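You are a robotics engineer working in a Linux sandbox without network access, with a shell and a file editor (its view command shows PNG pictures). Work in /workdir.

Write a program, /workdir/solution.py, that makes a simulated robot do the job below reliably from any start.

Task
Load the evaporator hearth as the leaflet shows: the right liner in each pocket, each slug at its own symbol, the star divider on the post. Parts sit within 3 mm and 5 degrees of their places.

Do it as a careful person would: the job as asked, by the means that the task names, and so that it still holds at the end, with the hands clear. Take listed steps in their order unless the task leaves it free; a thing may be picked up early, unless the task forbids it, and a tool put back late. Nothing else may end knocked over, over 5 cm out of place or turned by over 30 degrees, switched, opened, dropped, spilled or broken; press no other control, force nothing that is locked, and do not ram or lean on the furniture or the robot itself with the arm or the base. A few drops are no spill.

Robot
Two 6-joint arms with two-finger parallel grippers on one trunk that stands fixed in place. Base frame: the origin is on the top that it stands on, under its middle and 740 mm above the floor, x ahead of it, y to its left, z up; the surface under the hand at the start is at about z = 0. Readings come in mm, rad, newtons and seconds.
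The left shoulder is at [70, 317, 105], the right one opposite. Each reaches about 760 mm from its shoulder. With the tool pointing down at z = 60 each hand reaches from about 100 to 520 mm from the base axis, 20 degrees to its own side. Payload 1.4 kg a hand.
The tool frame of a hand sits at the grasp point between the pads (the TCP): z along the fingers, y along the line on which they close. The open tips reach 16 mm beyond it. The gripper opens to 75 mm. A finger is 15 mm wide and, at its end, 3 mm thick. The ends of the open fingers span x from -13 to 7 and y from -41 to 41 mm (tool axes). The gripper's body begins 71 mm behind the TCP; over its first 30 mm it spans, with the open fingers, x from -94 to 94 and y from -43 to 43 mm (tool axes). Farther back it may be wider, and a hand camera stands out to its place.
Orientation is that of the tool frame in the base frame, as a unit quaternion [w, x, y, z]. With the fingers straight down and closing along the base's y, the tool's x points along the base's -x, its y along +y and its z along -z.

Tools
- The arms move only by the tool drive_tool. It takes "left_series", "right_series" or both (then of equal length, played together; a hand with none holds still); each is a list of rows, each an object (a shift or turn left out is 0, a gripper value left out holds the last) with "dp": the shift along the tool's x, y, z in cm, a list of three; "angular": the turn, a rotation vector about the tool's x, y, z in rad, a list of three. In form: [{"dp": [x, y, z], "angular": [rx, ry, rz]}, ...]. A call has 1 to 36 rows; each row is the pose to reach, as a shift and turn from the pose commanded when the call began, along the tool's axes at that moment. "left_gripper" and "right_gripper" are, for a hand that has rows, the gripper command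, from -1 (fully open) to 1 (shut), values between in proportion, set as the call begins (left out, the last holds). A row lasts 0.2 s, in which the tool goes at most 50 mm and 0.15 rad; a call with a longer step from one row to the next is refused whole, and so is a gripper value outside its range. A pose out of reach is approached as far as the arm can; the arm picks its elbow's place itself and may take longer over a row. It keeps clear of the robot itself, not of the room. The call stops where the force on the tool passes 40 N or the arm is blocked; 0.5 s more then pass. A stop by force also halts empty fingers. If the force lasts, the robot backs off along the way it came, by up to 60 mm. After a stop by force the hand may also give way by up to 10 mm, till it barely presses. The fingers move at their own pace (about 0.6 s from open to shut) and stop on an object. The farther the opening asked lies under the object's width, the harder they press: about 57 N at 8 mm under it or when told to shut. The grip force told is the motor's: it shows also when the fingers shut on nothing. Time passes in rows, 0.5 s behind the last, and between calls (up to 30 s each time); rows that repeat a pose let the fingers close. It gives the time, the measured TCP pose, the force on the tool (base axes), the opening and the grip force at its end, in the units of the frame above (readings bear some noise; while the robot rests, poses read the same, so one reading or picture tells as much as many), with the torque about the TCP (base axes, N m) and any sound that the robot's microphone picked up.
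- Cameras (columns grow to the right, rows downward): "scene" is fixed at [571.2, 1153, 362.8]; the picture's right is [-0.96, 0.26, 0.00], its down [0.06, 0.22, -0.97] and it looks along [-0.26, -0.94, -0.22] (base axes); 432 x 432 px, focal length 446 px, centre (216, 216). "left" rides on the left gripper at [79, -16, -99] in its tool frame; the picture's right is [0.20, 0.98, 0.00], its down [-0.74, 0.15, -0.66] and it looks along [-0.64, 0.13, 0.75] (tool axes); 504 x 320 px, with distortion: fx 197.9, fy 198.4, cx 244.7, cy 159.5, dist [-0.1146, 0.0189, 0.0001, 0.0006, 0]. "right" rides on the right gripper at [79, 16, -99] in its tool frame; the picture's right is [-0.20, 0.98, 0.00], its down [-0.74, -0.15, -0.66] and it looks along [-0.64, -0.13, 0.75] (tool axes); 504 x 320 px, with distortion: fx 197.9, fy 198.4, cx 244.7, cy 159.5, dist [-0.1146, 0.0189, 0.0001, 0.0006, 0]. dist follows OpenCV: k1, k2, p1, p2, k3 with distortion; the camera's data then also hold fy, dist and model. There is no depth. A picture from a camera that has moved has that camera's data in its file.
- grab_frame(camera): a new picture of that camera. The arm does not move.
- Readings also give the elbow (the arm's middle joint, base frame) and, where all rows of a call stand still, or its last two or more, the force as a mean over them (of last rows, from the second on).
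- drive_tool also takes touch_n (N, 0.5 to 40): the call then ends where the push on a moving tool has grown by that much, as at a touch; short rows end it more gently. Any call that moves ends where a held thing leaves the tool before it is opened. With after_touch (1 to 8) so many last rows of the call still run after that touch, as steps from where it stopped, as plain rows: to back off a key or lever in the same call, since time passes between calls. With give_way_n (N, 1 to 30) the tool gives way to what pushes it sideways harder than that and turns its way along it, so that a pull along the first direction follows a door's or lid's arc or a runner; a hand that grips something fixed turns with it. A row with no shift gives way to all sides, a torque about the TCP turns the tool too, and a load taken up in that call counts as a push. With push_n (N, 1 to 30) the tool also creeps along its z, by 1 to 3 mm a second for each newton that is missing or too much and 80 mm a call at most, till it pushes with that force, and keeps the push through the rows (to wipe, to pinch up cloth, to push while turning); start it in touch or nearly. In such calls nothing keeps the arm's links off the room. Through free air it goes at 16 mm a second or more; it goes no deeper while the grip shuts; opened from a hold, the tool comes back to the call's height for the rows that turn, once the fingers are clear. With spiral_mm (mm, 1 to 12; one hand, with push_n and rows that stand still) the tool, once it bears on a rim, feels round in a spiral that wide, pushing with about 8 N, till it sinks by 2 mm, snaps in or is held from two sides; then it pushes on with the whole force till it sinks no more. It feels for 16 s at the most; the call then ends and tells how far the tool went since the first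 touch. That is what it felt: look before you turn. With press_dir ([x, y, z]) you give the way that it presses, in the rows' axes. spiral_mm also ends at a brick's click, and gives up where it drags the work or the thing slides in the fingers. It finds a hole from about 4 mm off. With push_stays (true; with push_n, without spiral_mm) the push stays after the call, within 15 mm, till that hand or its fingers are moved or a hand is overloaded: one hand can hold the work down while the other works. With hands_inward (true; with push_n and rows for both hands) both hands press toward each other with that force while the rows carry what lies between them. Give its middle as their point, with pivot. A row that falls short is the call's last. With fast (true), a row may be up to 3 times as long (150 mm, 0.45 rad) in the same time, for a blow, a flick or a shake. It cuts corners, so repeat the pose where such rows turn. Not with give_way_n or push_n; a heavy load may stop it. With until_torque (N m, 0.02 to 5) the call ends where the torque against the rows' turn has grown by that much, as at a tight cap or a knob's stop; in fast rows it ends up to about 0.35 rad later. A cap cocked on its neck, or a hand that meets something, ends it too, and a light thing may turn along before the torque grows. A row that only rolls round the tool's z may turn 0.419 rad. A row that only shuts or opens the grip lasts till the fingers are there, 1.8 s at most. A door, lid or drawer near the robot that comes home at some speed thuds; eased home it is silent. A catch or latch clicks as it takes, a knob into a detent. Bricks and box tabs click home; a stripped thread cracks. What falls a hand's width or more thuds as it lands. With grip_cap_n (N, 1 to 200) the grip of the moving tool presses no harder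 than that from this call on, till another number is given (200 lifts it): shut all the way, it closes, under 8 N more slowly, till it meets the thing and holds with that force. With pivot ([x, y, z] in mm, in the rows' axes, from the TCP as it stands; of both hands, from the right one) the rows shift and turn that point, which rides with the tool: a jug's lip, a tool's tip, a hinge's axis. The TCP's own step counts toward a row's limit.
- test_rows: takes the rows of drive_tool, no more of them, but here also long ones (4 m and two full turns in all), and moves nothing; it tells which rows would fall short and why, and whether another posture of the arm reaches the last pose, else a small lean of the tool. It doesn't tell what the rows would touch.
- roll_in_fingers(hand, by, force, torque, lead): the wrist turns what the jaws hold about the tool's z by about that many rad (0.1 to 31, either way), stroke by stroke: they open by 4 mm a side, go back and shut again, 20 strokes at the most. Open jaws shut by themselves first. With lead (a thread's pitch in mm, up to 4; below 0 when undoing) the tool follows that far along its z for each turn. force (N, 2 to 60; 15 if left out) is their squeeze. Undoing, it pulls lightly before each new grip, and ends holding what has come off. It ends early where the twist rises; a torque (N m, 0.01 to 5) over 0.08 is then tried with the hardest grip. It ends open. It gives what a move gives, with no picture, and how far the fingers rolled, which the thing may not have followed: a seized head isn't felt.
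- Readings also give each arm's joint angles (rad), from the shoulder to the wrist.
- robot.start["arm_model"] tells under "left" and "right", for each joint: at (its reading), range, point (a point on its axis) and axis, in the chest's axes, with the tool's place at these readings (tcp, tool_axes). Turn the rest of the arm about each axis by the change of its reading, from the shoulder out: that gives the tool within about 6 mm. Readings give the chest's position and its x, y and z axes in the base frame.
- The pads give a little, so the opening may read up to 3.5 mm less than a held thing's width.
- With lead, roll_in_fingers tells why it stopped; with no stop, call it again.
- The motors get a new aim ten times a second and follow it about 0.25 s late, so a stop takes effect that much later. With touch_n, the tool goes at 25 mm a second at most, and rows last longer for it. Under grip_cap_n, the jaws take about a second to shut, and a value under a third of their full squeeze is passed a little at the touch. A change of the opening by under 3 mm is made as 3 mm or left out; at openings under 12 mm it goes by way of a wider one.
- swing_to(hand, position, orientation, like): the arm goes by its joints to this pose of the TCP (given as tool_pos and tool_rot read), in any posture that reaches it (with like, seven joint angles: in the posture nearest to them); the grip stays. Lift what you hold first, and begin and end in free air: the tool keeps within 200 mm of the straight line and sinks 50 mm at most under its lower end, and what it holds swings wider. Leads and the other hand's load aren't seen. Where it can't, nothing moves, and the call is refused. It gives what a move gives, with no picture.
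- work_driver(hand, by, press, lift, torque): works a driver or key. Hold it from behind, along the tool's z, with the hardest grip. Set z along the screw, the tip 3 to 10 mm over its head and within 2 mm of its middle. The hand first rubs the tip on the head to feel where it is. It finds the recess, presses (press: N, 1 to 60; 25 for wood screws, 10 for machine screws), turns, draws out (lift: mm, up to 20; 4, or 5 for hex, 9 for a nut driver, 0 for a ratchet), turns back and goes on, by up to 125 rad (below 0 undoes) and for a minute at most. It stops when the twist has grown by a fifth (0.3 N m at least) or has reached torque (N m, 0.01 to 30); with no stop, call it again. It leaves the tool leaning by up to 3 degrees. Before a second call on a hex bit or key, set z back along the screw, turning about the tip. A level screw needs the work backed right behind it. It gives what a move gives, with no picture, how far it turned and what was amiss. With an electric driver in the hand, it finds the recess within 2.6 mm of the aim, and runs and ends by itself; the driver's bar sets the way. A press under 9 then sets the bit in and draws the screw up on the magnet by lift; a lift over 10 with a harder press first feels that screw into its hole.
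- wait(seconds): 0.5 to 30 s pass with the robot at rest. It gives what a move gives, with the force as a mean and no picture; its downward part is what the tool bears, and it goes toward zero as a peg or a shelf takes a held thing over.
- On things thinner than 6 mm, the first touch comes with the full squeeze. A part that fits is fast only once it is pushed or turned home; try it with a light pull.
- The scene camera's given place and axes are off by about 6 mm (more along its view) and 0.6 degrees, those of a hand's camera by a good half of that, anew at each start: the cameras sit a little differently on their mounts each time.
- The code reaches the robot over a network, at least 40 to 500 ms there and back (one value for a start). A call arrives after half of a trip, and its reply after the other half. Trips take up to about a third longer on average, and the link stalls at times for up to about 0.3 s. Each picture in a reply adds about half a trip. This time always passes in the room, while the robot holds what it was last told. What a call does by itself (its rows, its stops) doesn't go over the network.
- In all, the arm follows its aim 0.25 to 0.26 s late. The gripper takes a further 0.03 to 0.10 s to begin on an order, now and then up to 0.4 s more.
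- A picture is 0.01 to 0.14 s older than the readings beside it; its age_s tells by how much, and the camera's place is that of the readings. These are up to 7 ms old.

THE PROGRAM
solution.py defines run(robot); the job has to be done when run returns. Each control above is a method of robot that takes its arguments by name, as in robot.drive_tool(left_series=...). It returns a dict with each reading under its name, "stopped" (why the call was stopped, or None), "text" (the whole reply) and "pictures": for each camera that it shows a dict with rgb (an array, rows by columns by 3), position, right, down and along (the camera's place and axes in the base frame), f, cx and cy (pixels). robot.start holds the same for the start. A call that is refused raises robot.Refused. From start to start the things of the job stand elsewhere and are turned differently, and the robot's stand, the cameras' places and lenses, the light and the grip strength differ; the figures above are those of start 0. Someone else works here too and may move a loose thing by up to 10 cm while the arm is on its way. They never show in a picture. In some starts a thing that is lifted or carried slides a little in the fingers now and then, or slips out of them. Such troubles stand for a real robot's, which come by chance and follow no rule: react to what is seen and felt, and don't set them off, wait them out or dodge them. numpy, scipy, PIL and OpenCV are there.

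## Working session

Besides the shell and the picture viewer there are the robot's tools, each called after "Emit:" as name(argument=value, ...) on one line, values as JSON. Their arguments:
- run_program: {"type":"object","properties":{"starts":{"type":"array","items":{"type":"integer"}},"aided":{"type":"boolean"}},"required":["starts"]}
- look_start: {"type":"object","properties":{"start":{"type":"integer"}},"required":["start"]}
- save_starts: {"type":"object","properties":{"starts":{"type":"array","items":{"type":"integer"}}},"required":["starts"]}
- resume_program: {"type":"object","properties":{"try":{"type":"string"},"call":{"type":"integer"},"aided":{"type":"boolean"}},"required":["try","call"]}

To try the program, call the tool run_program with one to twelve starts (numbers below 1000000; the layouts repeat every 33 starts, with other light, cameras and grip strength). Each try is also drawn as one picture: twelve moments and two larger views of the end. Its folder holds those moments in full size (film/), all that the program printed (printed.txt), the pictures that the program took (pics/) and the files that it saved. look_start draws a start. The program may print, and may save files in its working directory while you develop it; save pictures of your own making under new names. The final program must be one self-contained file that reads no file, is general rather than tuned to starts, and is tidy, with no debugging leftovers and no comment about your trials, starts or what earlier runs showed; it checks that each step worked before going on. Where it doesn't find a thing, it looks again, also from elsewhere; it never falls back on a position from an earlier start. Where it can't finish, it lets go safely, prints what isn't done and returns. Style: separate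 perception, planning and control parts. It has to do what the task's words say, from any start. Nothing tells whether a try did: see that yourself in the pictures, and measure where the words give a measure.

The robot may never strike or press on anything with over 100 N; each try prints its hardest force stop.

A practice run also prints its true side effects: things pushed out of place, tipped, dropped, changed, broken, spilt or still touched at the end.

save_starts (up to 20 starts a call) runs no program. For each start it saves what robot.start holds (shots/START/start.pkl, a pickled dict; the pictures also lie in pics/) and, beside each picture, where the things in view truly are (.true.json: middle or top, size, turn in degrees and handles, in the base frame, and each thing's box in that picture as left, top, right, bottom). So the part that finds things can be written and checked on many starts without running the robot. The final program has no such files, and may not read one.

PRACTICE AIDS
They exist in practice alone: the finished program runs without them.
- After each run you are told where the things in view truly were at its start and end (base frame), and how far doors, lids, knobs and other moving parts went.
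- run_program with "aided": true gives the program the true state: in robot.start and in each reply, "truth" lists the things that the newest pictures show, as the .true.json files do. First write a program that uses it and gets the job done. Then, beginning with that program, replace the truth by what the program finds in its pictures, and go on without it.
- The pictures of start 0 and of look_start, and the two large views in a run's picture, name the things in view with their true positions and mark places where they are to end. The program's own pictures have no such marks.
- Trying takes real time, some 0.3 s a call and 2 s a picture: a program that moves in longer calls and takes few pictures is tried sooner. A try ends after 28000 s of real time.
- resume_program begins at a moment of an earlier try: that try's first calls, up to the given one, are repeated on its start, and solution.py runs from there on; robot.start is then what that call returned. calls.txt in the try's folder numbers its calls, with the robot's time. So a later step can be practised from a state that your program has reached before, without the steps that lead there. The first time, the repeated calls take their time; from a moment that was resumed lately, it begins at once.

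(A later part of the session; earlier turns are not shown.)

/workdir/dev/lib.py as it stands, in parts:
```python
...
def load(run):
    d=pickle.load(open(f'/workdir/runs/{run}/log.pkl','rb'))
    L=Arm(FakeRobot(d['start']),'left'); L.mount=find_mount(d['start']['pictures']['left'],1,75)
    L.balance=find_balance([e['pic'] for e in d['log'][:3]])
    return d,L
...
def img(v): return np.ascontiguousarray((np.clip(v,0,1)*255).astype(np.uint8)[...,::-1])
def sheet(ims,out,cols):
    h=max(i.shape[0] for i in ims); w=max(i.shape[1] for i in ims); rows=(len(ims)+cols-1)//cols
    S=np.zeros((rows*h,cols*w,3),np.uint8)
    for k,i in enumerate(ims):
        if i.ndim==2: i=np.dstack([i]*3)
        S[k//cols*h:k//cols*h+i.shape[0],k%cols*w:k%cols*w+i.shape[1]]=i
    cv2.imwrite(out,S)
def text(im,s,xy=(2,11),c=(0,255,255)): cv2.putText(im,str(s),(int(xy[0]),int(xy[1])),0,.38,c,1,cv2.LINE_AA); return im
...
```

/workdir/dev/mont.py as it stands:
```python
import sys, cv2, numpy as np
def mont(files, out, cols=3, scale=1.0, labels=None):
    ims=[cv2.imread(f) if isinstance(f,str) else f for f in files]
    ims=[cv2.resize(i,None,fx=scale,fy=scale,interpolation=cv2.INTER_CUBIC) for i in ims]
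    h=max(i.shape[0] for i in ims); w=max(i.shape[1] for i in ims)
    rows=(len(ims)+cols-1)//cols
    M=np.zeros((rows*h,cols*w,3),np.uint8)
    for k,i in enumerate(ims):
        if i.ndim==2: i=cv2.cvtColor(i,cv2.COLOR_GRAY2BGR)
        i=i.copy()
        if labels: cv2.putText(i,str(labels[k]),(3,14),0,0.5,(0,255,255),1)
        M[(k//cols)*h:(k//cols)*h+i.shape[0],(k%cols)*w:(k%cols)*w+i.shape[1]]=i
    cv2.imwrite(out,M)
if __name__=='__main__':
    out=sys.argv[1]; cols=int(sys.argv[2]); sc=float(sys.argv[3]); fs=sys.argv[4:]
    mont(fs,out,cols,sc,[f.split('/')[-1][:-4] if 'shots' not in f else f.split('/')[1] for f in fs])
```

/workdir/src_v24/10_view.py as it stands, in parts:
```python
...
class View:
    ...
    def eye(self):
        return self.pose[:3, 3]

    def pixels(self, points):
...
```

```bash
cd /workdir; cat src/10_view.py src/15_plan_view.py src/20_hearth.py
```

```text
# ======================================================================================
# Perception: outlines and their fit to a picture
# ======================================================================================
# An outline has one row for each point on an edge: its place, the edge's direction (the thing
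# lies to the left, seen from the camera) and the tint that the thing has more of than its ground.

ANY = np.zeros(3)
BRIGHT = np.full(3, 0.58)
BLUISH = np.array([-1.4, 0.0, 1.4])


def ring(radius, height, tint=ANY, centre=(0.0, 0.0), count=48):
    out = direction(np.arange(count) * 2 * np.pi / count)
    flat = np.zeros(count)
    return np.c_[centre + radius * out, flat + height, -out[:, 1], out[:, 0], flat, np.tile(tint, (count, 1))]


def stroke(start, end, count, tint=ANY):
    start, end = np.asarray(start, float), np.asarray(end, float)
    share = (np.arange(count)[:, None] + 1) / (count + 1)
    return np.c_[start + share * (end - start), np.tile(np.r_[unit(end - start), tint], (count, 1))]


def moved(pose, outline):
    return np.c_[carry(pose, outline[:, :3]), outline[:, 3:6] @ pose[:3, :3].T, outline[:, 6:]]


def facing(outline, eye):
    """For level edges: the sine of the angle at which the wall under each point shows to the eye."""
    return np.sum(np.cross(outline[:, 3:6], UP) * unit(eye - outline[:, :3]), axis=1)


@dataclass
class Fit:
    motion: np.ndarray  # takes the outline to where the picture shows it
    quality: float  # share of the visible points that lie on a clear edge
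    seen: float  # share of the points that are visible
    spread: np.ndarray  # standard deviations of shift and turn


class View:
    """A picture and the pose of the camera that took it."""

    def __init__(self, picture, pose, balance=1.0):
        self.pose = pose
        self.rgb = (np.asarray(picture["rgb"]) * balance / 255).astype(np.float32)
        self.focal = np.array([picture["f"], picture.get("fy", picture["f"])])
        self.middle = np.array([picture["cx"], picture["cy"]])
        self.distortion = np.array(picture.get("dist", np.zeros(5)), float)
        smooth = cv2.GaussianBlur(self.rgb, (0, 0), 0.6)
        self.slopes = [cv2.Scharr(smooth, -1, *order, scale=1 / 32) for order in ((1, 0), (0, 1))]
        self.free = np.zeros(self.rgb.shape[:2], np.uint8)
        self.free[2:-2, 2:-2] = 1

    @property
    def eye(self):
        return self.pose[:3, 3]

    def pixels(self, points):
        local = (np.asarray(points) - self.eye) @ self.pose[:3, :3]
        depth = np.maximum(local[..., 2], 0.3 * np.linalg.norm(local, axis=-1))
        x, y = local[..., 0] / depth, local[..., 1] / depth
        k1, k2, p1, p2, _ = self.distortion
        r2 = x * x + y * y
        gain = 1 + k1 * r2 + k2 * r2 * r2
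        bent = np.stack([x * gain + 2 * p1 * x * y + p2 * (r2 + 2 * x * x),
                         y * gain + p1 * (r2 + 2 * y * y) + 2 * p2 * x * y], -1)
        return bent * self.focal + self.middle

    @staticmethod
    def sample(image, pixels, mode=cv2.INTER_LINEAR):
        return cv2.remap(image, pixels.astype(np.float32), None, mode)

    def colours(self, points):
        """The colours at a table of points, and whether each is in sight."""
        pixels = self.pixels(points)
        return self.sample(self.rgb, pixels), self.sample(self.free, pixels, cv2.INTER_NEAREST) > 0

    def plan(self, pose, reach, step):
        """The picture redrawn on the x-y plane of a pose: colours, visibility and places."""
        x, y = (np.arange(-r, r + step / 2, step) for r in np.broadcast_to(reach, 2))
        places = carry(pose, np.dstack([*np.meshgrid(x, y), np.zeros((len(y), len(x)))]))
        return (*self.colours(places), places)

    def hide(self, corners, margin=2):
        """Marks what lies behind a convex body as out of sight."""
        hull = cv2.convexHull(np.round(self.pixels(corners)).astype(np.int32))
        cv2.fillConvexPoly(self.free, hull, 0)
        cv2.polylines(self.free, [hull], True, 0, 2 * margin - 1)

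    def trace(self, outline):
        """Where an outline's points show, and their outward normals in the picture."""
        at = self.pixels(outline[:, :3])
        along = unit(self.pixels(outline[:, :3] + 0.1 * outline[:, 3:6]) - at)
        return at, np.c_[-along[:, 1], along[:, 0]]

    def strength(self, pixels, normal, tint):
        """How steeply the colour changes across each edge, at several pixels for each."""
        slope = sum(self.sample(image, pixels, cv2.INTER_CUBIC) * normal[:, axis, None, None]
                    for axis, image in enumerate(self.slopes))
        signed = np.maximum(-np.einsum("nkc,nc->nk", slope, tint), 0.0)
        return np.where(tint.any(1)[:, None], signed, np.linalg.norm(slope, axis=2))

    def search(self, outline, shifts):
        """The shift that lays an outline best on the picture's edges, and its score."""
        _, normal = self.trace(outline)
        pixels = self.pixels(outline[:, None, :3] + shifts)
        across = self.strength(pixels, normal, outline[:, 6:]) ** 2
        along = self.strength(pixels, normal[:, ::-1] * [1, -1], 0 * outline[:, 6:]) ** 2
        free = self.sample(self.free, pixels, cv2.INTER_NEAREST)
        score = (free * across / (across + 4 * along + 0.03 ** 2)).sum(0) / (free.sum(0) + 0.1 * len(outline))
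        best = np.argmax(score - 0.002 * np.linalg.norm(shifts, axis=1))
        return shifts[best], score[best]

    def clarity(self, outline):
        """How well sharp edges, not soft shadows, run along an outline on all of its sides (0.8 at best)."""
        at, normal = self.trace(outline)
        pixels = at[:, None] + normal[:, None] * np.array([0, -0.6, 0.6, -2.5, 2.5])[:, None]
        on, beside = np.split(self.strength(pixels, normal, outline[:, 6:]), [3], axis=1)
        along = self.strength(at[:, None], normal[:, ::-1] * [1, -1], 0 * outline[:, 6:])[:, 0]
        sharp = np.maximum(on.max(1) - beside.min(1), 0) ** 2
        score = sharp / (sharp + 8 * along ** 2 + 0.5 * beside.max(1) ** 2 + 0.012 ** 2)
        free = self.sample(self.free, at[:, None], cv2.INTER_NEAREST)[:, 0]
        sides = np.maximum(direction(np.arange(8) * np.pi / 4) @ normal.T - 0.75, 0) * free
        return np.mean(np.sqrt(sides @ score / (sides.sum(1) + 0.1))) ** 2

    def edges(self, at, normal, tint, reach):
        """For each point: how far off the nearest clear edge is, its weight, and whether it is in sight."""
        steps = np.arange(-reach - 0.5, reach + 0.51, 0.5)
        pixels = at[:, None] + normal[:, None] * steps[:, None]
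        strength = self.strength(pixels, normal, tint)
        free = self.sample(self.free, pixels, cv2.INTER_NEAREST) > 0
        before, here, after = strength[:, :-2], strength[:, 1:-1], strength[:, 2:]
        peak = (here >= before) & (here > after) & (here > 0.01) & free[:, 1:-1]
        best = np.argmax(peak * here * np.exp(-(steps[1:-1] / reach) ** 2), axis=1)
        before, here, after, peak = (a[np.arange(len(at)), best] for a in (before, here, after, peak))
        offset = steps[best + 1] + peak * 0.25 * (after - before) / (np.abs(2 * here - before - after) + 1e-9)
        seen = free[:, len(steps) // 2]
        return offset, seen * peak * here ** 2 / (here ** 2 + 0.03 ** 2), seen

    def fit(self, outline, pivot, spread, reaches=(3, 2, 1.5, 1.5), shift=(0.0, 0.0, 0.0)):
        """Moves an outline onto the edges, from a first shift on; spread says how freely, in the pivot's axes."""
        local = moved(inverse(pivot), outline)
        prior = np.diag(1 / np.square(spread))
        step = np.r_[shift, 0.0, 0.0, 0.0]
        for reach in reaches:
            pose = pivot @ frame(turn(step[3:]), step[:3])
            placed = moved(pose, local)
            at, normal = self.trace(placed)
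            offset, weight, seen = self.edges(at, normal, local[:, 6:], reach)
            by_shift = np.stack([10 * np.sum((self.pixels(placed[:, :3] + 0.1 * axis) - at) * normal, axis=1)
                                 for axis in pose[:3, :3].T], axis=1)
            slope = np.c_[by_shift, np.cross(local[:, :3], by_shift)]
            change = np.zeros(6)
            for width in np.array([1.0, 0.7, 0.5, 0.4]) * reach:
                trust = weight / (1 + ((offset - slope @ change) / width) ** 2) ** 2 / (0.5 * reach) ** 2
                information = slope.T @ (trust[:, None] * slope) + prior
                change = np.linalg.solve(information, slope.T @ (trust * offset) - prior @ step)
            step += change
        agreeing = weight * (np.abs(offset - slope @ change) < 1.0)
        return Fit(pivot @ frame(turn(step[3:]), step[:3]) @ inverse(pivot), agreeing.sum() / max(seen.sum(), 1),
                   seen.mean(), np.sqrt(np.diag(np.linalg.inv(information))))


# ======================================================================================
# Perception: the hand in its own camera
# ======================================================================================

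FINGER_END = 14.1


def finger_corners(side, opening):
    """The corners of both fingers' silhouettes in the tool frame; side is 1 for the left hand, else -1."""
    end = [[-7.4, 0, FINGER_END], [5.6, 0, FINGER_END], [5.6, 2.7, FINGER_END], [5.6, 7.5, -12.6], [5.6, 23.2, -50.1]]
    near = np.array([[-49.9, 1.4, -45], *end, [5.6, 25.8, -61.9], [-40, 25.8, -61.9]])
    far = np.array([[-49.9, 0.0, -45], *end, [5.6, 23.0, -70.5], [-20, 23.0, -70.5]])
    return [(corners + [0, opening / 2, 0]) * [1, sign, 1] for corners, sign in ((near, -side), (far, side))]


def nominal_mount(side):
    axes = np.array([[0.2025, -0.7386, -0.643], [0.9793, 0.1527, 0.133], [0.0, -0.6566, 0.7543]])
    mirrored = np.diag([1, side, 1]) @ axes @ np.diag([side, 1, 1])
    return frame(turn(turn_vector(mirrored)), [78.6, -16.1 * side, -99.5])


def find_mount(picture, side, opening):
    """The camera's true pose in the tool frame, from where it sees the fingers; None if it can't."""
    view = View(picture, nominal_mount(side))
    outline = np.vstack([stroke(*(start, end)[::sign], count, -BRIGHT)
                         for corners, sign in zip(finger_corners(side, opening), (side, -side))
                         for start, end, count in zip(corners, corners[1:], (14, 2, 2, 5, 12, 3, 5))])
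    fit = view.fit(outline, view.pose, [2.5, 2.5, 5, 0.004, 0.004, 0.004], (18, 14, 10, 6, 4, 2, 1.5, 1, 1))
    return inverse(fit.motion) @ view.pose if fit.quality > 0.6 else None


def hide_hand(view, tool, side, opening):
    for corners in finger_corners(side, opening):
        view.hide(carry(tool, corners[:5]))
        view.hide(carry(tool, corners[[0, 4, 5, 6, 7]]))
    view.hide(carry(tool, list(itertools.product((-90, 6), (-60, 0, 60), (-66, -130)))))


def find_balance(pictures):
    """Gains that take the colour cast out of a camera's pictures of a mostly grey room."""
    colours = np.vstack([np.asarray(picture["rgb"])[::4, ::4].reshape(-1, 3) for picture in pictures]).astype(float)
    colours = colours[(colours.min(1) > 70) & (colours.max(1) < 245)]
    return 1 / np.median(colours / colours.mean(1, keepdims=True), axis=0)


# ======================================================================================
# Perception: searching a level plane
# ======================================================================================

COARSE_TO_FINE = (8, 6, 4, 3, 2, 1.5, 1.5)  # pixels within which edges are sought, round by round
FULL_DOUBT = np.array([8.0, 0.06, 0.06])  # of the hand's height and lean, before any picture


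def warmth(colours):
    """Above 0 for copper, below 0 for the blue of the trays."""
    return (colours[..., 0] - colours[..., 2]) / (colours.sum(-1) + 0.15)


class Chart:
    """A picture redrawn from above on a level plane, where flat outlines keep their shape."""

    def __init__(self, view, middle, height, reach, step):
        self.step = step
        self.colours, seen, self.places = view.plan(standing(middle, 0.0, height), reach, step)
        self.seen = cv2.erode(seen.astype(np.float32), np.ones((3, 3)))
        smooth = cv2.GaussianBlur(self.colours, (0, 0), 0.8)
        x, y = (cv2.Scharr(smooth, -1, *order, scale=1 / 32) for order in ((1, 0), (0, 1)))
        weight = self.seen / ((x * x + y * y).sum(2) + 0.015 ** 2)
        self.grain = [(x * x - y * y).sum(2) * weight, 2 * (x * y).sum(2) * weight]

    def gather(self, image, offsets, weights=1.0):
        """For each place, the weighted sum of an image at offsets from it."""
        cells = np.round(offsets[:, :2] / self.step).astype(int)
        half = np.abs(cells).max()
        kernel = np.zeros((2 * half + 1, 2 * half + 1), np.float32)
        np.add.at(kernel, (half + cells[:, 1], half + cells[:, 0]), weights)
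        return cv2.filter2D(image.astype(np.float32), -1, kernel, borderType=cv2.BORDER_CONSTANT)

    def visible(self, offsets):
        return 0.85 * self.gather(self.seen, offsets) + 0.15 * len(offsets)

    def cover(self, image, offsets):
        """For each place, the mean of an image over those offsets that are in sight."""
        return self.gather(image * self.seen, offsets) / self.visible(offsets)

    def match(self, outline):
        """For each place, how well the edges run along an outline laid there (1 at best)."""
        x, y = outline[:, 3], outline[:, 4]
        total = self.gather(self.grain[0], outline, y * y - x * x) + self.gather(self.grain[1], outline, -2 * x * y)
        return total / self.visible(outline)

    def best(self, outline, yaws, bonus=0.0):
        """The score and the upright pose at which an outline matches best."""
        scores = np.array([self.match(moved(standing((0, 0), yaw), outline)) + bonus for yaw in yaws])
        index, row, column = np.unravel_index(scores.argmax(), scores.shape)
        return scores.max(), standing(self.places[row, column], yaws[index])


def disc(radius, step):
    offsets = grid(radius, step)
    return offsets[np.linalg.norm(offsets, axis=1) <= radius]


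def unhidden(outline, eye, drums):
    """The points of an outline that no upright drum (x, y, radius, top) hides from the eye."""
    for x, y, radius, top in drums:
        start, height = outline[:, :2] - (x, y), outline[:, 2]
        way = (eye[:2] - outline[:, :2]) * ((top - height) / (eye[2] - height))[:, None]
        share = np.clip(-np.sum(start * way, axis=1) / (np.sum(way * way, axis=1) + 1e-9), 0, 1)
        outline = outline[(height > top - 0.5) | (np.linalg.norm(start + share[:, None] * way, axis=1) > radius + 1.5)]
    return outline


def level(arm, view, pose, outline, slack):
    """Fits the outline of a thing that stands on the bench and learns the hand's height and lean from it.

    The thing is sought within slack of its pose. Returns its new pose, or None if it isn't there.
    """
    thought = view.pose @ inverse(arm.mount)
    tool = thought[:3, 3]

    def attempt(lift, reach, doubt):
        shift, _ = view.search(moved(shifted(pose, lift * UP), outline), grid(reach, max(1.0, reach / 12)))
        start = shifted(pose, shift)
        fit = view.fit(moved(start, outline), frame(np.eye(3), tool), [15, 15, *doubt, 0.06],
                       COARSE_TO_FINE[0 if reach > 20 else 1 if reach > 10 else 3:], lift * UP)
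        return fit, fit.motion @ start

    def best_attempt(reach, doubt):
        lifts = [lift for lift in (0, -5, 5, -10, 10, -15, 15) if abs(lift) < 2.5 * doubt[0]]
        return max((attempt(lift, reach, doubt) for lift in lifts), key=lambda pair: pair[0].quality)

    fit, found = best_attempt(slack, arm.doubt)
    if fit.quality < 0.65:
        afresh = best_attempt(slack + 12, FULL_DOUBT)
        if afresh[0].quality > max(fit.quality + 0.08, 0.5):
            fit, found = afresh
    level.fit = fit
    if fit.quality < 0.42 or fit.seen < 0.2:
        return None
    righting = turn(np.cross(found[:3, 2], UP))
    mend = frame(righting, tool - righting @ tool)
    mend[2, 3] -= (mend @ found)[2, 3]
    arm.believe(thought, mend @ thought, fit.spread[2:5])
    view.pose = mend @ view.pose
    return mend @ found


# ======================================================================================
# Perception: the hearth
# ======================================================================================


def hearth_outline(loaded=(), eye=None):
    """The hearth's edges in its own frame, less those that what is loaded hides from the eye."""
    rim = ring(HEARTH_RADIUS, HEARTH_TOP, count=120)
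    pieces = [rim[np.abs(wrap(np.arctan2(rim[:, 1], rim[:, 0]), SIXTH)) > 0.18]]
    drums = [(0.0, 0.0, POST_RADIUS, POST_TOP)]
    half = LABEL_WIDTH / 2
    corners = np.c_[[[LABEL_OUTER, half], [LABEL_INNER, half], [LABEL_INNER, -half], [LABEL_OUTER, -half]], [HEARTH_TOP] * 4]
    label = np.vstack([stroke(start, end, count, BLUISH) for start, end, count in zip(corners, corners[1:], (3, 6, 3))])
    for index, symbol in enumerate(SYMBOLS):
        place = pocket_place(symbol)
        shapes = [shape_of(kind) for kind, pocket in loaded if pocket == symbol]
        drums += [(*place, shape.radius, shape.seat + shape.height) for shape in shapes]
        pieces.append(moved(standing((0, 0), index * SIXTH), label))
        pieces.append(ring(LINER.radius, LINER.seat + LINER.height, ANY, place, 16) if shapes
                      else ring(POCKET_RADIUS, HEARTH_TOP, -BRIGHT, place, 28))
    return np.vstack(pieces) if eye is None else unhidden(np.vstack(pieces), eye, drums)


def spot_hearth(view, middle, reach):
    """The score and the rough pose of the best copper disc with six pockets in a picture."""
    chart = Chart(view, middle, HEARTH_TOP, reach, 4.0)
    copper = chart.cover(np.clip(warmth(chart.colours) / 0.05 - 1, 0, 1), disc(70, 4.0))
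    return chart.best(hearth_outline(), np.arange(8) * SIXTH / 8, copper - 1)


def fix_hearth(arm, view, hearth, loaded, slack):
    return level(arm, view, hearth, hearth_outline(loaded, carry(inverse(hearth), view.eye)), slack)


def hide_hearth(view, hearth):
    plinth = list(itertools.product(*[(-PLINTH_WIDTH / 2, PLINTH_WIDTH / 2)] * 2, (0.0, PLINTH_TOP)))
    view.hide(carry(hearth, np.vstack([plinth, ring(HEARTH_RADIUS + 3, HEARTH_TOP)[:, :3]])))


TEXT_WIDTHS = {"Au": 1.82, "Ti": 1.13, "Ge": 1.8, "Al": 1.3, "Cu": 1.8, "SiO2": 2.92}  # in heights of a capital
TEXT_STEP = 0.5


def lettering(symbol, box, shape):
    """A symbol in light on dark, as large as fits a box, in the middle of a patch whose rows run upward."""
    canvas = cv2.putText(np.zeros((120, 320), np.uint8), symbol, (15, 95), cv2.FONT_HERSHEY_SIMPLEX, 3, 255, 12)
    left, top, width, height = cv2.boundingRect(canvas)
    size = np.array([TEXT_WIDTHS[symbol], 1.0])
    across, up = size * np.min(box / size) / TEXT_STEP / (width, height)
    mapping = np.array([[across, 0, (shape[1] - 1) / 2 - across * (left + width / 2)],
                        [0, -up, (shape[0] - 1) / 2 + up * (top + height / 2)]])
    return cv2.warpAffine(cv2.GaussianBlur(canvas.astype(np.float32), (0, 0), 5), mapping, shape[::-1])


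def read_labels(view, hearth):
    """The hearth's pose, turned so that its pockets bear the right symbols; None if the labels are unclear."""
    likeness = np.zeros((6, 6))
    for slot in range(6):
        label = hearth @ standing((LABEL_INNER + LABEL_OUTER) / 2 * direction(slot * SIXTH), slot * SIXTH + np.pi / 2, HEARTH_TOP)
        colours, seen, _ = view.plan(label, (11.5, 5.5), TEXT_STEP)
        if seen.all():
            ink = 1 - colours[..., 0]
            for index, symbol in enumerate(SYMBOLS):
                sign = lettering(symbol, (20.5, 9.5), (ink.shape[0] - 4, ink.shape[1] - 4))
                likeness[slot, index] = max(cv2.matchTemplate(ink, np.rot90(sign, k).copy(), cv2.TM_CCOEFF_NORMED).max()
                                            for k in (0, 2))
    scores = np.array([np.trace(np.roll(likeness, -first, axis=0)) for first in range(6)])
    read_labels.scores = scores
    if np.diff(np.sort(scores))[-1] < 0.5:
        return None
    return hearth @ standing((0, 0), scores.argmax() * SIXTH)
```

```bash
cd /workdir; cat dev/t7.py dev/e7.py dev/trace.py dev/lib.py
```

```text
# collect on-hearth search cases: groups of inspect views with truth
exec(open('/workdir/dev/lib.py').read())
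def one(run):
    d=log(run); out=[]; L=d['log']; seen=Counter()
    for n,e in enumerate(L):
        if not e['truth'] or 'holders' not in e or not e['tag'].endswith('/inspect'): continue
        m=n+1
        while m<len(L) and L[m]['tag'].split('/')[0] in ('inspect','search_hearth','view_hearth'): m+=1
        if m-n<4: continue
        views=[]
        for k in range(m-3,m):
            J,A,v,_=restore(d,k); b=J.bench
            if J.left.fix(v,'hearth',20.): v.pose=inverse(b.hearth)@v.pose; views.append(v)
        i=int(run.split('start')[1])%33; H=standing((297.3,127.3),np.radians(135)) if i in (8,11,17,26) else true_bench(i).hearth
        T=[(NAMES[x['name'].split()[0]],carry(inverse(H),x['centre']),x.get('tilt',0)) for x in L[m-1]['truth'] if x['name'].endswith(('liner','slug'))]
        T=[t for t in T if np.linalg.norm(t[1][:2])<90 and t[1][2]>40]
        loaded=[s for s in LEAFLET_STEPS[:-1] if any(t[0]==s[0] and t[2]<6 and np.linalg.norm(t[1]-middle_of(shape_of(s[0]),final_seat(*s).pose))<3 for t in T)]
        odd=[t for t in T if not any(t[0]==s[0] and np.linalg.norm(t[1]-middle_of(shape_of(s[0]),final_seat(*s).pose))<3 for s in loaded)]
        step=next(s for s in LEAFLET_STEPS if s not in loaded)
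        if step[0]=='divider' or len(views)<3: continue
        key=(step,tuple(np.round(odd[0][1]/4)) if odd else None); seen[key]+=1
        if seen[key]<=2: out.append(dict(run=run,n=m-1,views=views,loaded=loaded,step=step,kind=odd[0][0] if odd else step[0],odd=odd[0] if odd else None))
    return out
import multiprocessing as mp
cv2.setNumThreads(1)
with mp.Pool(2) as p: R=sum(p.map(one,[x.split('/')[-2] for x in sorted(glob.glob('/workdir/runs/0[2-9]*/log.pkl'))],1),[])
pickle.dump(R,open('/workdir/dev/t7.pkl','wb'))
print(len(R),sum(r['odd'] is not None for r in R))
print(*[(r['kind'][:4],*r['odd'][1].astype(int).tolist(),r['odd'][2]) for r in R if r['odd']])


# ---- dev: own faults, to practise the recovery
_place = Handler.place; _cnt = Counter()
def _faulty(self, seat):
    arm, b, load = self.arm, self.bench, self.arm.load
    rng = np.random.default_rng(int(arm.reply['time'] * 100))
    k = len(b.loaded); _cnt[k] += 1
    if seat.holder != "hearth" or load.shape is DIVIDER or _cnt[k] > 1 or rng.random() > RATE: return _place(self, seat)
    rest, _ = plan_release(arm, b, load.shape, load.pose, seat)
    goal = lambda h: shifted(b.pose_of(seat) @ rest, h * UP) @ inverse(load.pose)
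    if rng.random() < COCK:
        self.travel(goal(HOVER)); self.locate_seat(seat, 20.); arm.line(goal(seat.depth + 8), SLOW); self.locate_seat(seat, 6.)
        off = np.r_[rng.uniform(7, 14) * direction(rng.uniform(0, 6.3)), 0]; P('   !! FAULT cock', load.kind, off)
        arm.settle(shifted(goal(seat.depth + 2), off), 1.0)
        arm.load = None; arm.grip(2 * load.shape.radius + 10); self.lift(arm.pose[2, 3] + 35)
    else:
        path = plan_path(arm, b, goal(HOVER)); n = rng.integers(1, len(path))
        arm.follow(path[:n], FAST, 0); P('   !! FAULT drop', load.kind, arm.pose[:3, 3])
        arm.send(list(np.linspace(arm.aim, path[min(n + 1, len(path) - 1)], 5)[1:]), left_gripper=-0.4); arm.grip(0.)
        raise Trouble("dropped")
Handler.place = _faulty
RATE, COCK = .3, .3


# ---- dev tracing
import pickle as _pk, time as _tm, traceback as _tb
_run = run
def run(robot):
    np.set_printoptions(precision=1, suppress=True, linewidth=220)
    out = open('out.txt', 'w'); LOG = []; G = globals(); cur = {}
    def P(*a): print(*a, file=out, flush=True)
    G['P'] = P
    def flush():
        if 'im' in cur: cv2.imwrite(f"v{cur['n']:03d}.jpg", cur.pop('im')[:480], [1, 88])
    _view = Arm.view
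    def view(self, picture=None, read=None):
        if picture is not None: return _view(self, picture, read)
        flush(); r = self.robot.grab_frame(camera=self.hand); p = r['pictures'][self.hand]; v = _view(self, p)
        tag = '/'.join(f.name for f in _tb.extract_stack()[-3:-1]); b = cur['job'].bench
        LOG.append(dict(tag=tag, hand=self.hand, pic=p, read=self.read_pose, opening=self.opening, truth=r.get('truth'), lean=self.lesson.lean, rise=self.lesson.rise, joints=self.joints, doubt=self.doubt,
                        mount=self.mount, balance=self.balance, load=self.load and (self.load.kind, self.load.pose), holders=dict(b.holders), leaflet=b.leaflet,
                        loose=[(q.kind, q.pose) for q in b.loose], loaded=list(b.loaded)))
        cur.update(v=v, n=len(LOG) - 1, im=cv2.resize(np.ascontiguousarray(np.asarray(p['rgb'])[..., ::-1]), None, fx=2, fy=2, interpolation=cv2.INTER_CUBIC))
        cv2.putText(cur['im'], f"{cur['n']} {tag}", (150, 20), 0, .6, (0, 255, 255), 1, cv2.LINE_AA)
        P(f"v{cur['n']} t{self.reply['time']:.0f} {tag}", self.pose[:3, 3], f"tilt {np.degrees(np.arctan2(-self.pose[2,0],-self.pose[2,2])):.0f} roll {np.degrees(roll_of(self,self.pose)):.0f} open {self.opening:.1f} F", self.reading('force'))
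        return v
    Arm.view = view
    _fit = View.fit
    def fit(self, outline, *a, **k):
        f = _fit(self, outline, *a, **k); cur['fit'] = f
        if self is cur.get('v') and 'im' in cur and f.quality > .3 and (len(a) < 3 or a[2][-1] < 2):
            for p in (self.pixels(moved(f.motion, outline)[:, :3]) + .5) * 2 - .5: cv2.circle(cur['im'], tuple(np.round(np.clip(p, -9999, 9999) * 16).astype(int).tolist()), 8, (0, 255, 0), -1, cv2.LINE_AA, 4)
        return f
    View.fit = fit
    def wrap_(name, show):
        f = G[name]
        def g(*a, **k):
            t = _tm.process_time(); r = f(*a, **k); s = show(r, *a); t = _tm.process_time() - t
            if s or t > 2: P('   ', name, s, f'[{t:.1f}s]' if t > 1 else '')
            return r
        G[name] = g
    def d6(m): return np.r_[m[:3, 3], np.degrees(turn_vector(m[:3, :3]))]
    wrap_('level', lambda r, arm, v, p, *a: f"q{G['level'].fit.quality:.2f} s{G['level'].fit.seen:.2f} " + ('None' if r is None else f"d{r[:2,3]-p[:2,3]} lean{np.degrees(arm.lesson.lean[:2])} rise {arm.lesson.rise:.1f}"))
    wrap_('fix_held', lambda r, v, sh, tool, p, *a: f"q{fix_held.s[0]:.2f}/{fix_held.s[1]:.2f}/{fix_held.s[2]:.2f} " + ('None' if r is None else '' if r is p else f"top{carry(inverse(tool)@r,sh.height*UP)} was{carry(inverse(tool)@p,sh.height*UP)} rot{np.degrees(tool[:3,:3].T@turn_vector(r[:3,:3]@p[:3,:3].T))}"))
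    wrap_('plan_grasp', lambda r, *a: '' if r[0] is not None else 'None'); wrap_('plan_path', lambda r, *a: '' if r is not None else 'None')
    _call = Arm.call
    def call(self, control, **k):
        try: _call(self, control, **k)
        finally:
            reply = self.reply
            if reply['stopped'] or 'short' in reply['text'] or reply.get('sound'): P('   !!', reply['time'], self.pose[:3, 3], self.opening, [l for l in reply['text'].splitlines() if not l.startswith(('left_', 'right_', 'chest', 'time'))])
    Arm.call = call
    MOVES = []; _follow = Arm.follow
    def follow(self, waypoints, pace, rest=3, **k):
        a = (self.joints, self.aim); _follow(self, waypoints, pace, rest, **k)
        MOVES.append(dict(hand=self.hand, start=a[0], aim0=a[1], want=waypoints[-1], aim=self.aim, got=self.joints, pace=pace, rest=rest, way=np.array(waypoints), n=len(LOG)))
    Arm.follow = follow
    _init = Job.__init__
    def init(self, robot): _init(self, robot); cur['job'] = self
    Job.__init__ = init
    _ti = Trouble.__init__
    def ti(self, *a): _ti(self, *a); P('   TROUBLE', *a)
    Trouble.__init__ = ti
    try: _run(robot)
    except Exception: _tb.print_exc(limit=-3); P(_tb.format_exc())
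    flush(); _pk.dump(dict(start=dict(robot.start), log=LOG, moves=MOVES), open('log.pkl', 'wb'))
import glob,pickle,json,sys,time
exec(''.join(open(f).read() for f in sorted(glob.glob('/workdir/src/*.py'))))
np.set_printoptions(precision=2,suppress=True,linewidth=200)
sys.path.insert(0,'/workdir/dev')
from mont import mont
class FakeRobot:
    class Refused(Exception): pass
    def __init__(s,start): s.start=start
def start(i): return pickle.load(open(f'/workdir/shots/{i}/start.pkl','rb'))
def truth(i):
    t={}
    for f in glob.glob(f'/workdir/shots/{i}/pics/*.true.json'):
        j=json.load(open(f))
        for x in (j if isinstance(j,list) else j.get('things',j.get('truth'))): t[x['name']]=x
    return t
def load(run):
    d=pickle.load(open(f'/workdir/runs/{run}/log.pkl','rb'))
    L=Arm(FakeRobot(d['start']),'left'); L.mount=find_mount(d['start']['pictures']['left'],1,75)
    L.balance=find_balance([e['pic'] for e in d['log'][:3]])
    return d,L
def at(arm,e):
    q=np.roll(Rotation.from_matrix(e['read'][:3,:3]).as_quat(),1)
    arm.reply=dict(arm.reply); arm.reply.update({f'{arm.hand}_tool_pos':e['read'][:3,3],f'{arm.hand}_tool_rot':q,f'{arm.hand}_opening':e['opening'],'stopped':None,'text':''})
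    if 'joints' in e: arm.reply[f'{arm.hand}_joint angles']=np.insert(e['joints'],2,0)
def img(v): return np.ascontiguousarray((np.clip(v,0,1)*255).astype(np.uint8)[...,::-1])
def sheet(ims,out,cols):
    h=max(i.shape[0] for i in ims); w=max(i.shape[1] for i in ims); rows=(len(ims)+cols-1)//cols
    S=np.zeros((rows*h,cols*w,3),np.uint8)
    for k,i in enumerate(ims):
        if i.ndim==2: i=np.dstack([i]*3)
        S[k//cols*h:k//cols*h+i.shape[0],k%cols*w:k%cols*w+i.shape[1]]=i
    cv2.imwrite(out,S)
def text(im,s,xy=(2,11),c=(0,255,255)): cv2.putText(im,str(s),(int(xy[0]),int(xy[1])),0,.38,c,1,cv2.LINE_AA); return im
RUNS=[p.split('/')[-2] for p in sorted(glob.glob('/workdir/runs/009*/log.pkl')+glob.glob('/workdir/runs/010*/log.pkl'))]
def draw(v,outs,k=1,im=None,c=(0,255,0)):
    if im is None: im=cv2.resize(img(v.rgb),None,fx=k,fy=k,interpolation=cv2.INTER_CUBIC)
    for p in (v.pixels(outs[:,:3])+.5)*k-.5: cv2.circle(im,tuple(np.round(p*16).astype(int).tolist()),8,c,-1,cv2.LINE_AA,4)
    return im
def calib(r):
    d,L=load(r); res=[]
    for e in d['log'][:3]:
        at(L,e); v=L.view(e['pic']); res.append(spot_hearth(v,(300,200),420))
    k=int(np.argmax([s for s,p in res])); H=res[k][1]; e=d['log'][k]; at(L,e); v=L.view(e['pic'])
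    H=fix_hearth(L,v,H,reaches=COARSE_TO_FINE)
    T={}
    for e in [d['start']]+d['log'][:5]+[e for e in d['log'] if e['tag']=='slug']:
        for x in e['truth']: T.setdefault(x['name']+str(x['centre']) if 'liner' in x['name'][3:] else x['name'],x)
    return d,L,H,T
def tp(x): return standing(x['centre'],np.radians(x['yaw']),x['foot_top_z'][0])
NAMES={'gold':'Au','titanium':'Ti','germanium':'Ge','aluminium':'Al','copper':'Cu','silica':'SiO2','graphite':'graphite','alumina':'alumina','molybdenum':'molybdenum','star':'divider'}
def truths(i):
    t={}
    for f in glob.glob(f'/workdir/shots/{i}/pics/*.true.json'):
        j=json.load(open(f))
        for x in (j if isinstance(j,list) else j.get('things',j.get('truth'))): t[x['name']+str(x['centre'])]=x
    return list(t.values())
def true_bench(i):
    b=Bench(); b.holders['hearth']=standing((303,135),np.radians(135)) if i in (8,11,17,26) else standing((270,250),np.pi) if i==6 else standing((220,300),np.pi) if i==19 else standing((368,198),np.radians(135))
    for x in truths(i):
        n=x['name'].split()[0]
        if n=='leaflet': b.leaflet=tp(x)
        if n in NAMES: b.loose.append(Part(NAMES[n],tp(x)))
        if x['name'].endswith('tray'): b.holders[n]=tp(x)
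    return b
def log(run): return pickle.load(open(f'/workdir/runs/{run}/log.pkl','rb'))
def restore(d,n):
    e=d['log'][n]; J=Job(FakeRobot(d['start'])); A=getattr(J,e['hand']).arm; at(A,e)
    A.mount,A.balance=e['mount'],e['balance']; A.lesson=Lesson(e['read'],e['lean'],e['rise'],e['doubt'])
    A.load=e['load'] and Part(*e['load']); b=J.bench; b.holders=dict(e['holders']) if 'holders' in e else dict(e['trays'],hearth=e['hearth']); b.leaflet=e['leaflet']; b.loose=[Part(*x) for x in e['loose']]; b.loaded=list(e['loaded'])
    return J,A,A.view(e['pic']),e
def tpart(e,kind,near):
    c=[x for x in e['truth'] if NAMES.get(x['name'].split()[0])==kind]
    return min(c,key=lambda x:np.linalg.norm(np.array(x['centre'])-near)) if c else None
_s=open('/workdir/src/30_plan.py').read(); exec(_s[_s.index('def crowding'):_s.index('def cheapest')].replace('def crowding','def terms').replace('max(0.0, *(1 - gap / comfortable for gap, comfortable in gaps))','{k:round(float(1 - gap / comfortable),2) for k,(gap, comfortable) in enumerate(gaps) if gap<comfortable}'))
P=lambda *a:None
```

```bash
cd /workdir; cat > dev/t8v.py <<'E'
exec(open('/workdir/dev/lib.py').read())
R=pickle.load(open('/workdir/dev/t7.pkl','rb'))
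ims=[]
for i,r in enumerate(R):
    print(i,r['run'],r['n'],len(r['loaded']),r['kind'],r['odd'] and (r['odd'][1].round(0),r['odd'][2]),[v.eye.round(0).astype(int).tolist() for v in r['views']] if i<3 else '')
    if r['odd'] is None: continue
    for v in r['views']:
        c=v.pixels(r['odd'][1]); M=np.array([[2.,0,80-2*c[0]],[0,2,70-2*c[1]]])
        ims.append(text(cv2.warpAffine(img(v.rgb),M,(160,140),flags=cv2.INTER_CUBIC),f"{i} {r['kind']}"))
sheet(ims,'/workdir/view/a.png',9)
E
python3 dev/t8v.py
```

```text
0 023_start135 62 7 Ti (array([13., 44., 76.]), 0) [[64, 3, 223], [18, 61, 224], [55, 39, 222]]
1 023_start136 74 9 Al None [[64, 2, 224], [18, 62, 224], [54, 40, 223]]
2 023_start136 81 9 Al None [[66, 3, 225], [20, 63, 224], [55, 40, 223]]
3 023_start142 54 6 Ge None 
4 023_start146 9 0 graphite (array([-23., -23.,  68.]), 0) 
5 026_start222 20 0 graphite None 
6 026_start222 27 0 graphite None 
7 026_start223 100 11 SiO2 (array([ 15., -53.,  76.]), 0) 
8 026_start224 50 2 graphite None 
9 026_start224 103 5 graphite None 
10 026_start224 110 5 graphite None 
11 026_start225 34 3 alumina (array([ 28., -14.,  72.]), 20) 
12 026_start225 41 3 alumina (array([ 28., -14.,  72.]), 20) 
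13 026_start227 39 5 molybdenum None 
14 026_start227 62 4 molybdenum (array([-25., -45.,  71.]), 2) 
15 026_start227 67 4 molybdenum (array([-25., -45.,  71.]), 2) 
16 026_start227 153 5 graphite None 
17 026_start227 191 9 Al None 
18 026_start227 198 9 Al None 
19 026_start229 9 0 graphite (array([-47., -30.,  68.]), 0) 
20 026_start229 64 5 molybdenum (array([52.,  0., 59.]), 27) 
21 026_start229 72 5 molybdenum (array([52.,  0., 59.]), 27) 
22 026_start229 101 6 Ti (array([24., 47., 53.]), 0) 
23 026_start229 108 6 Ti (array([24., 47., 53.]), 0) 
24 026_start229 129 6 Au (array([ 53., -13.,  76.]), 0) 
25 026_start230 16 1 graphite (array([ 24., -44.,  62.]), 75) 
26 026_start230 23 1 graphite (array([ 25., -43.,  63.]), 98) 
```

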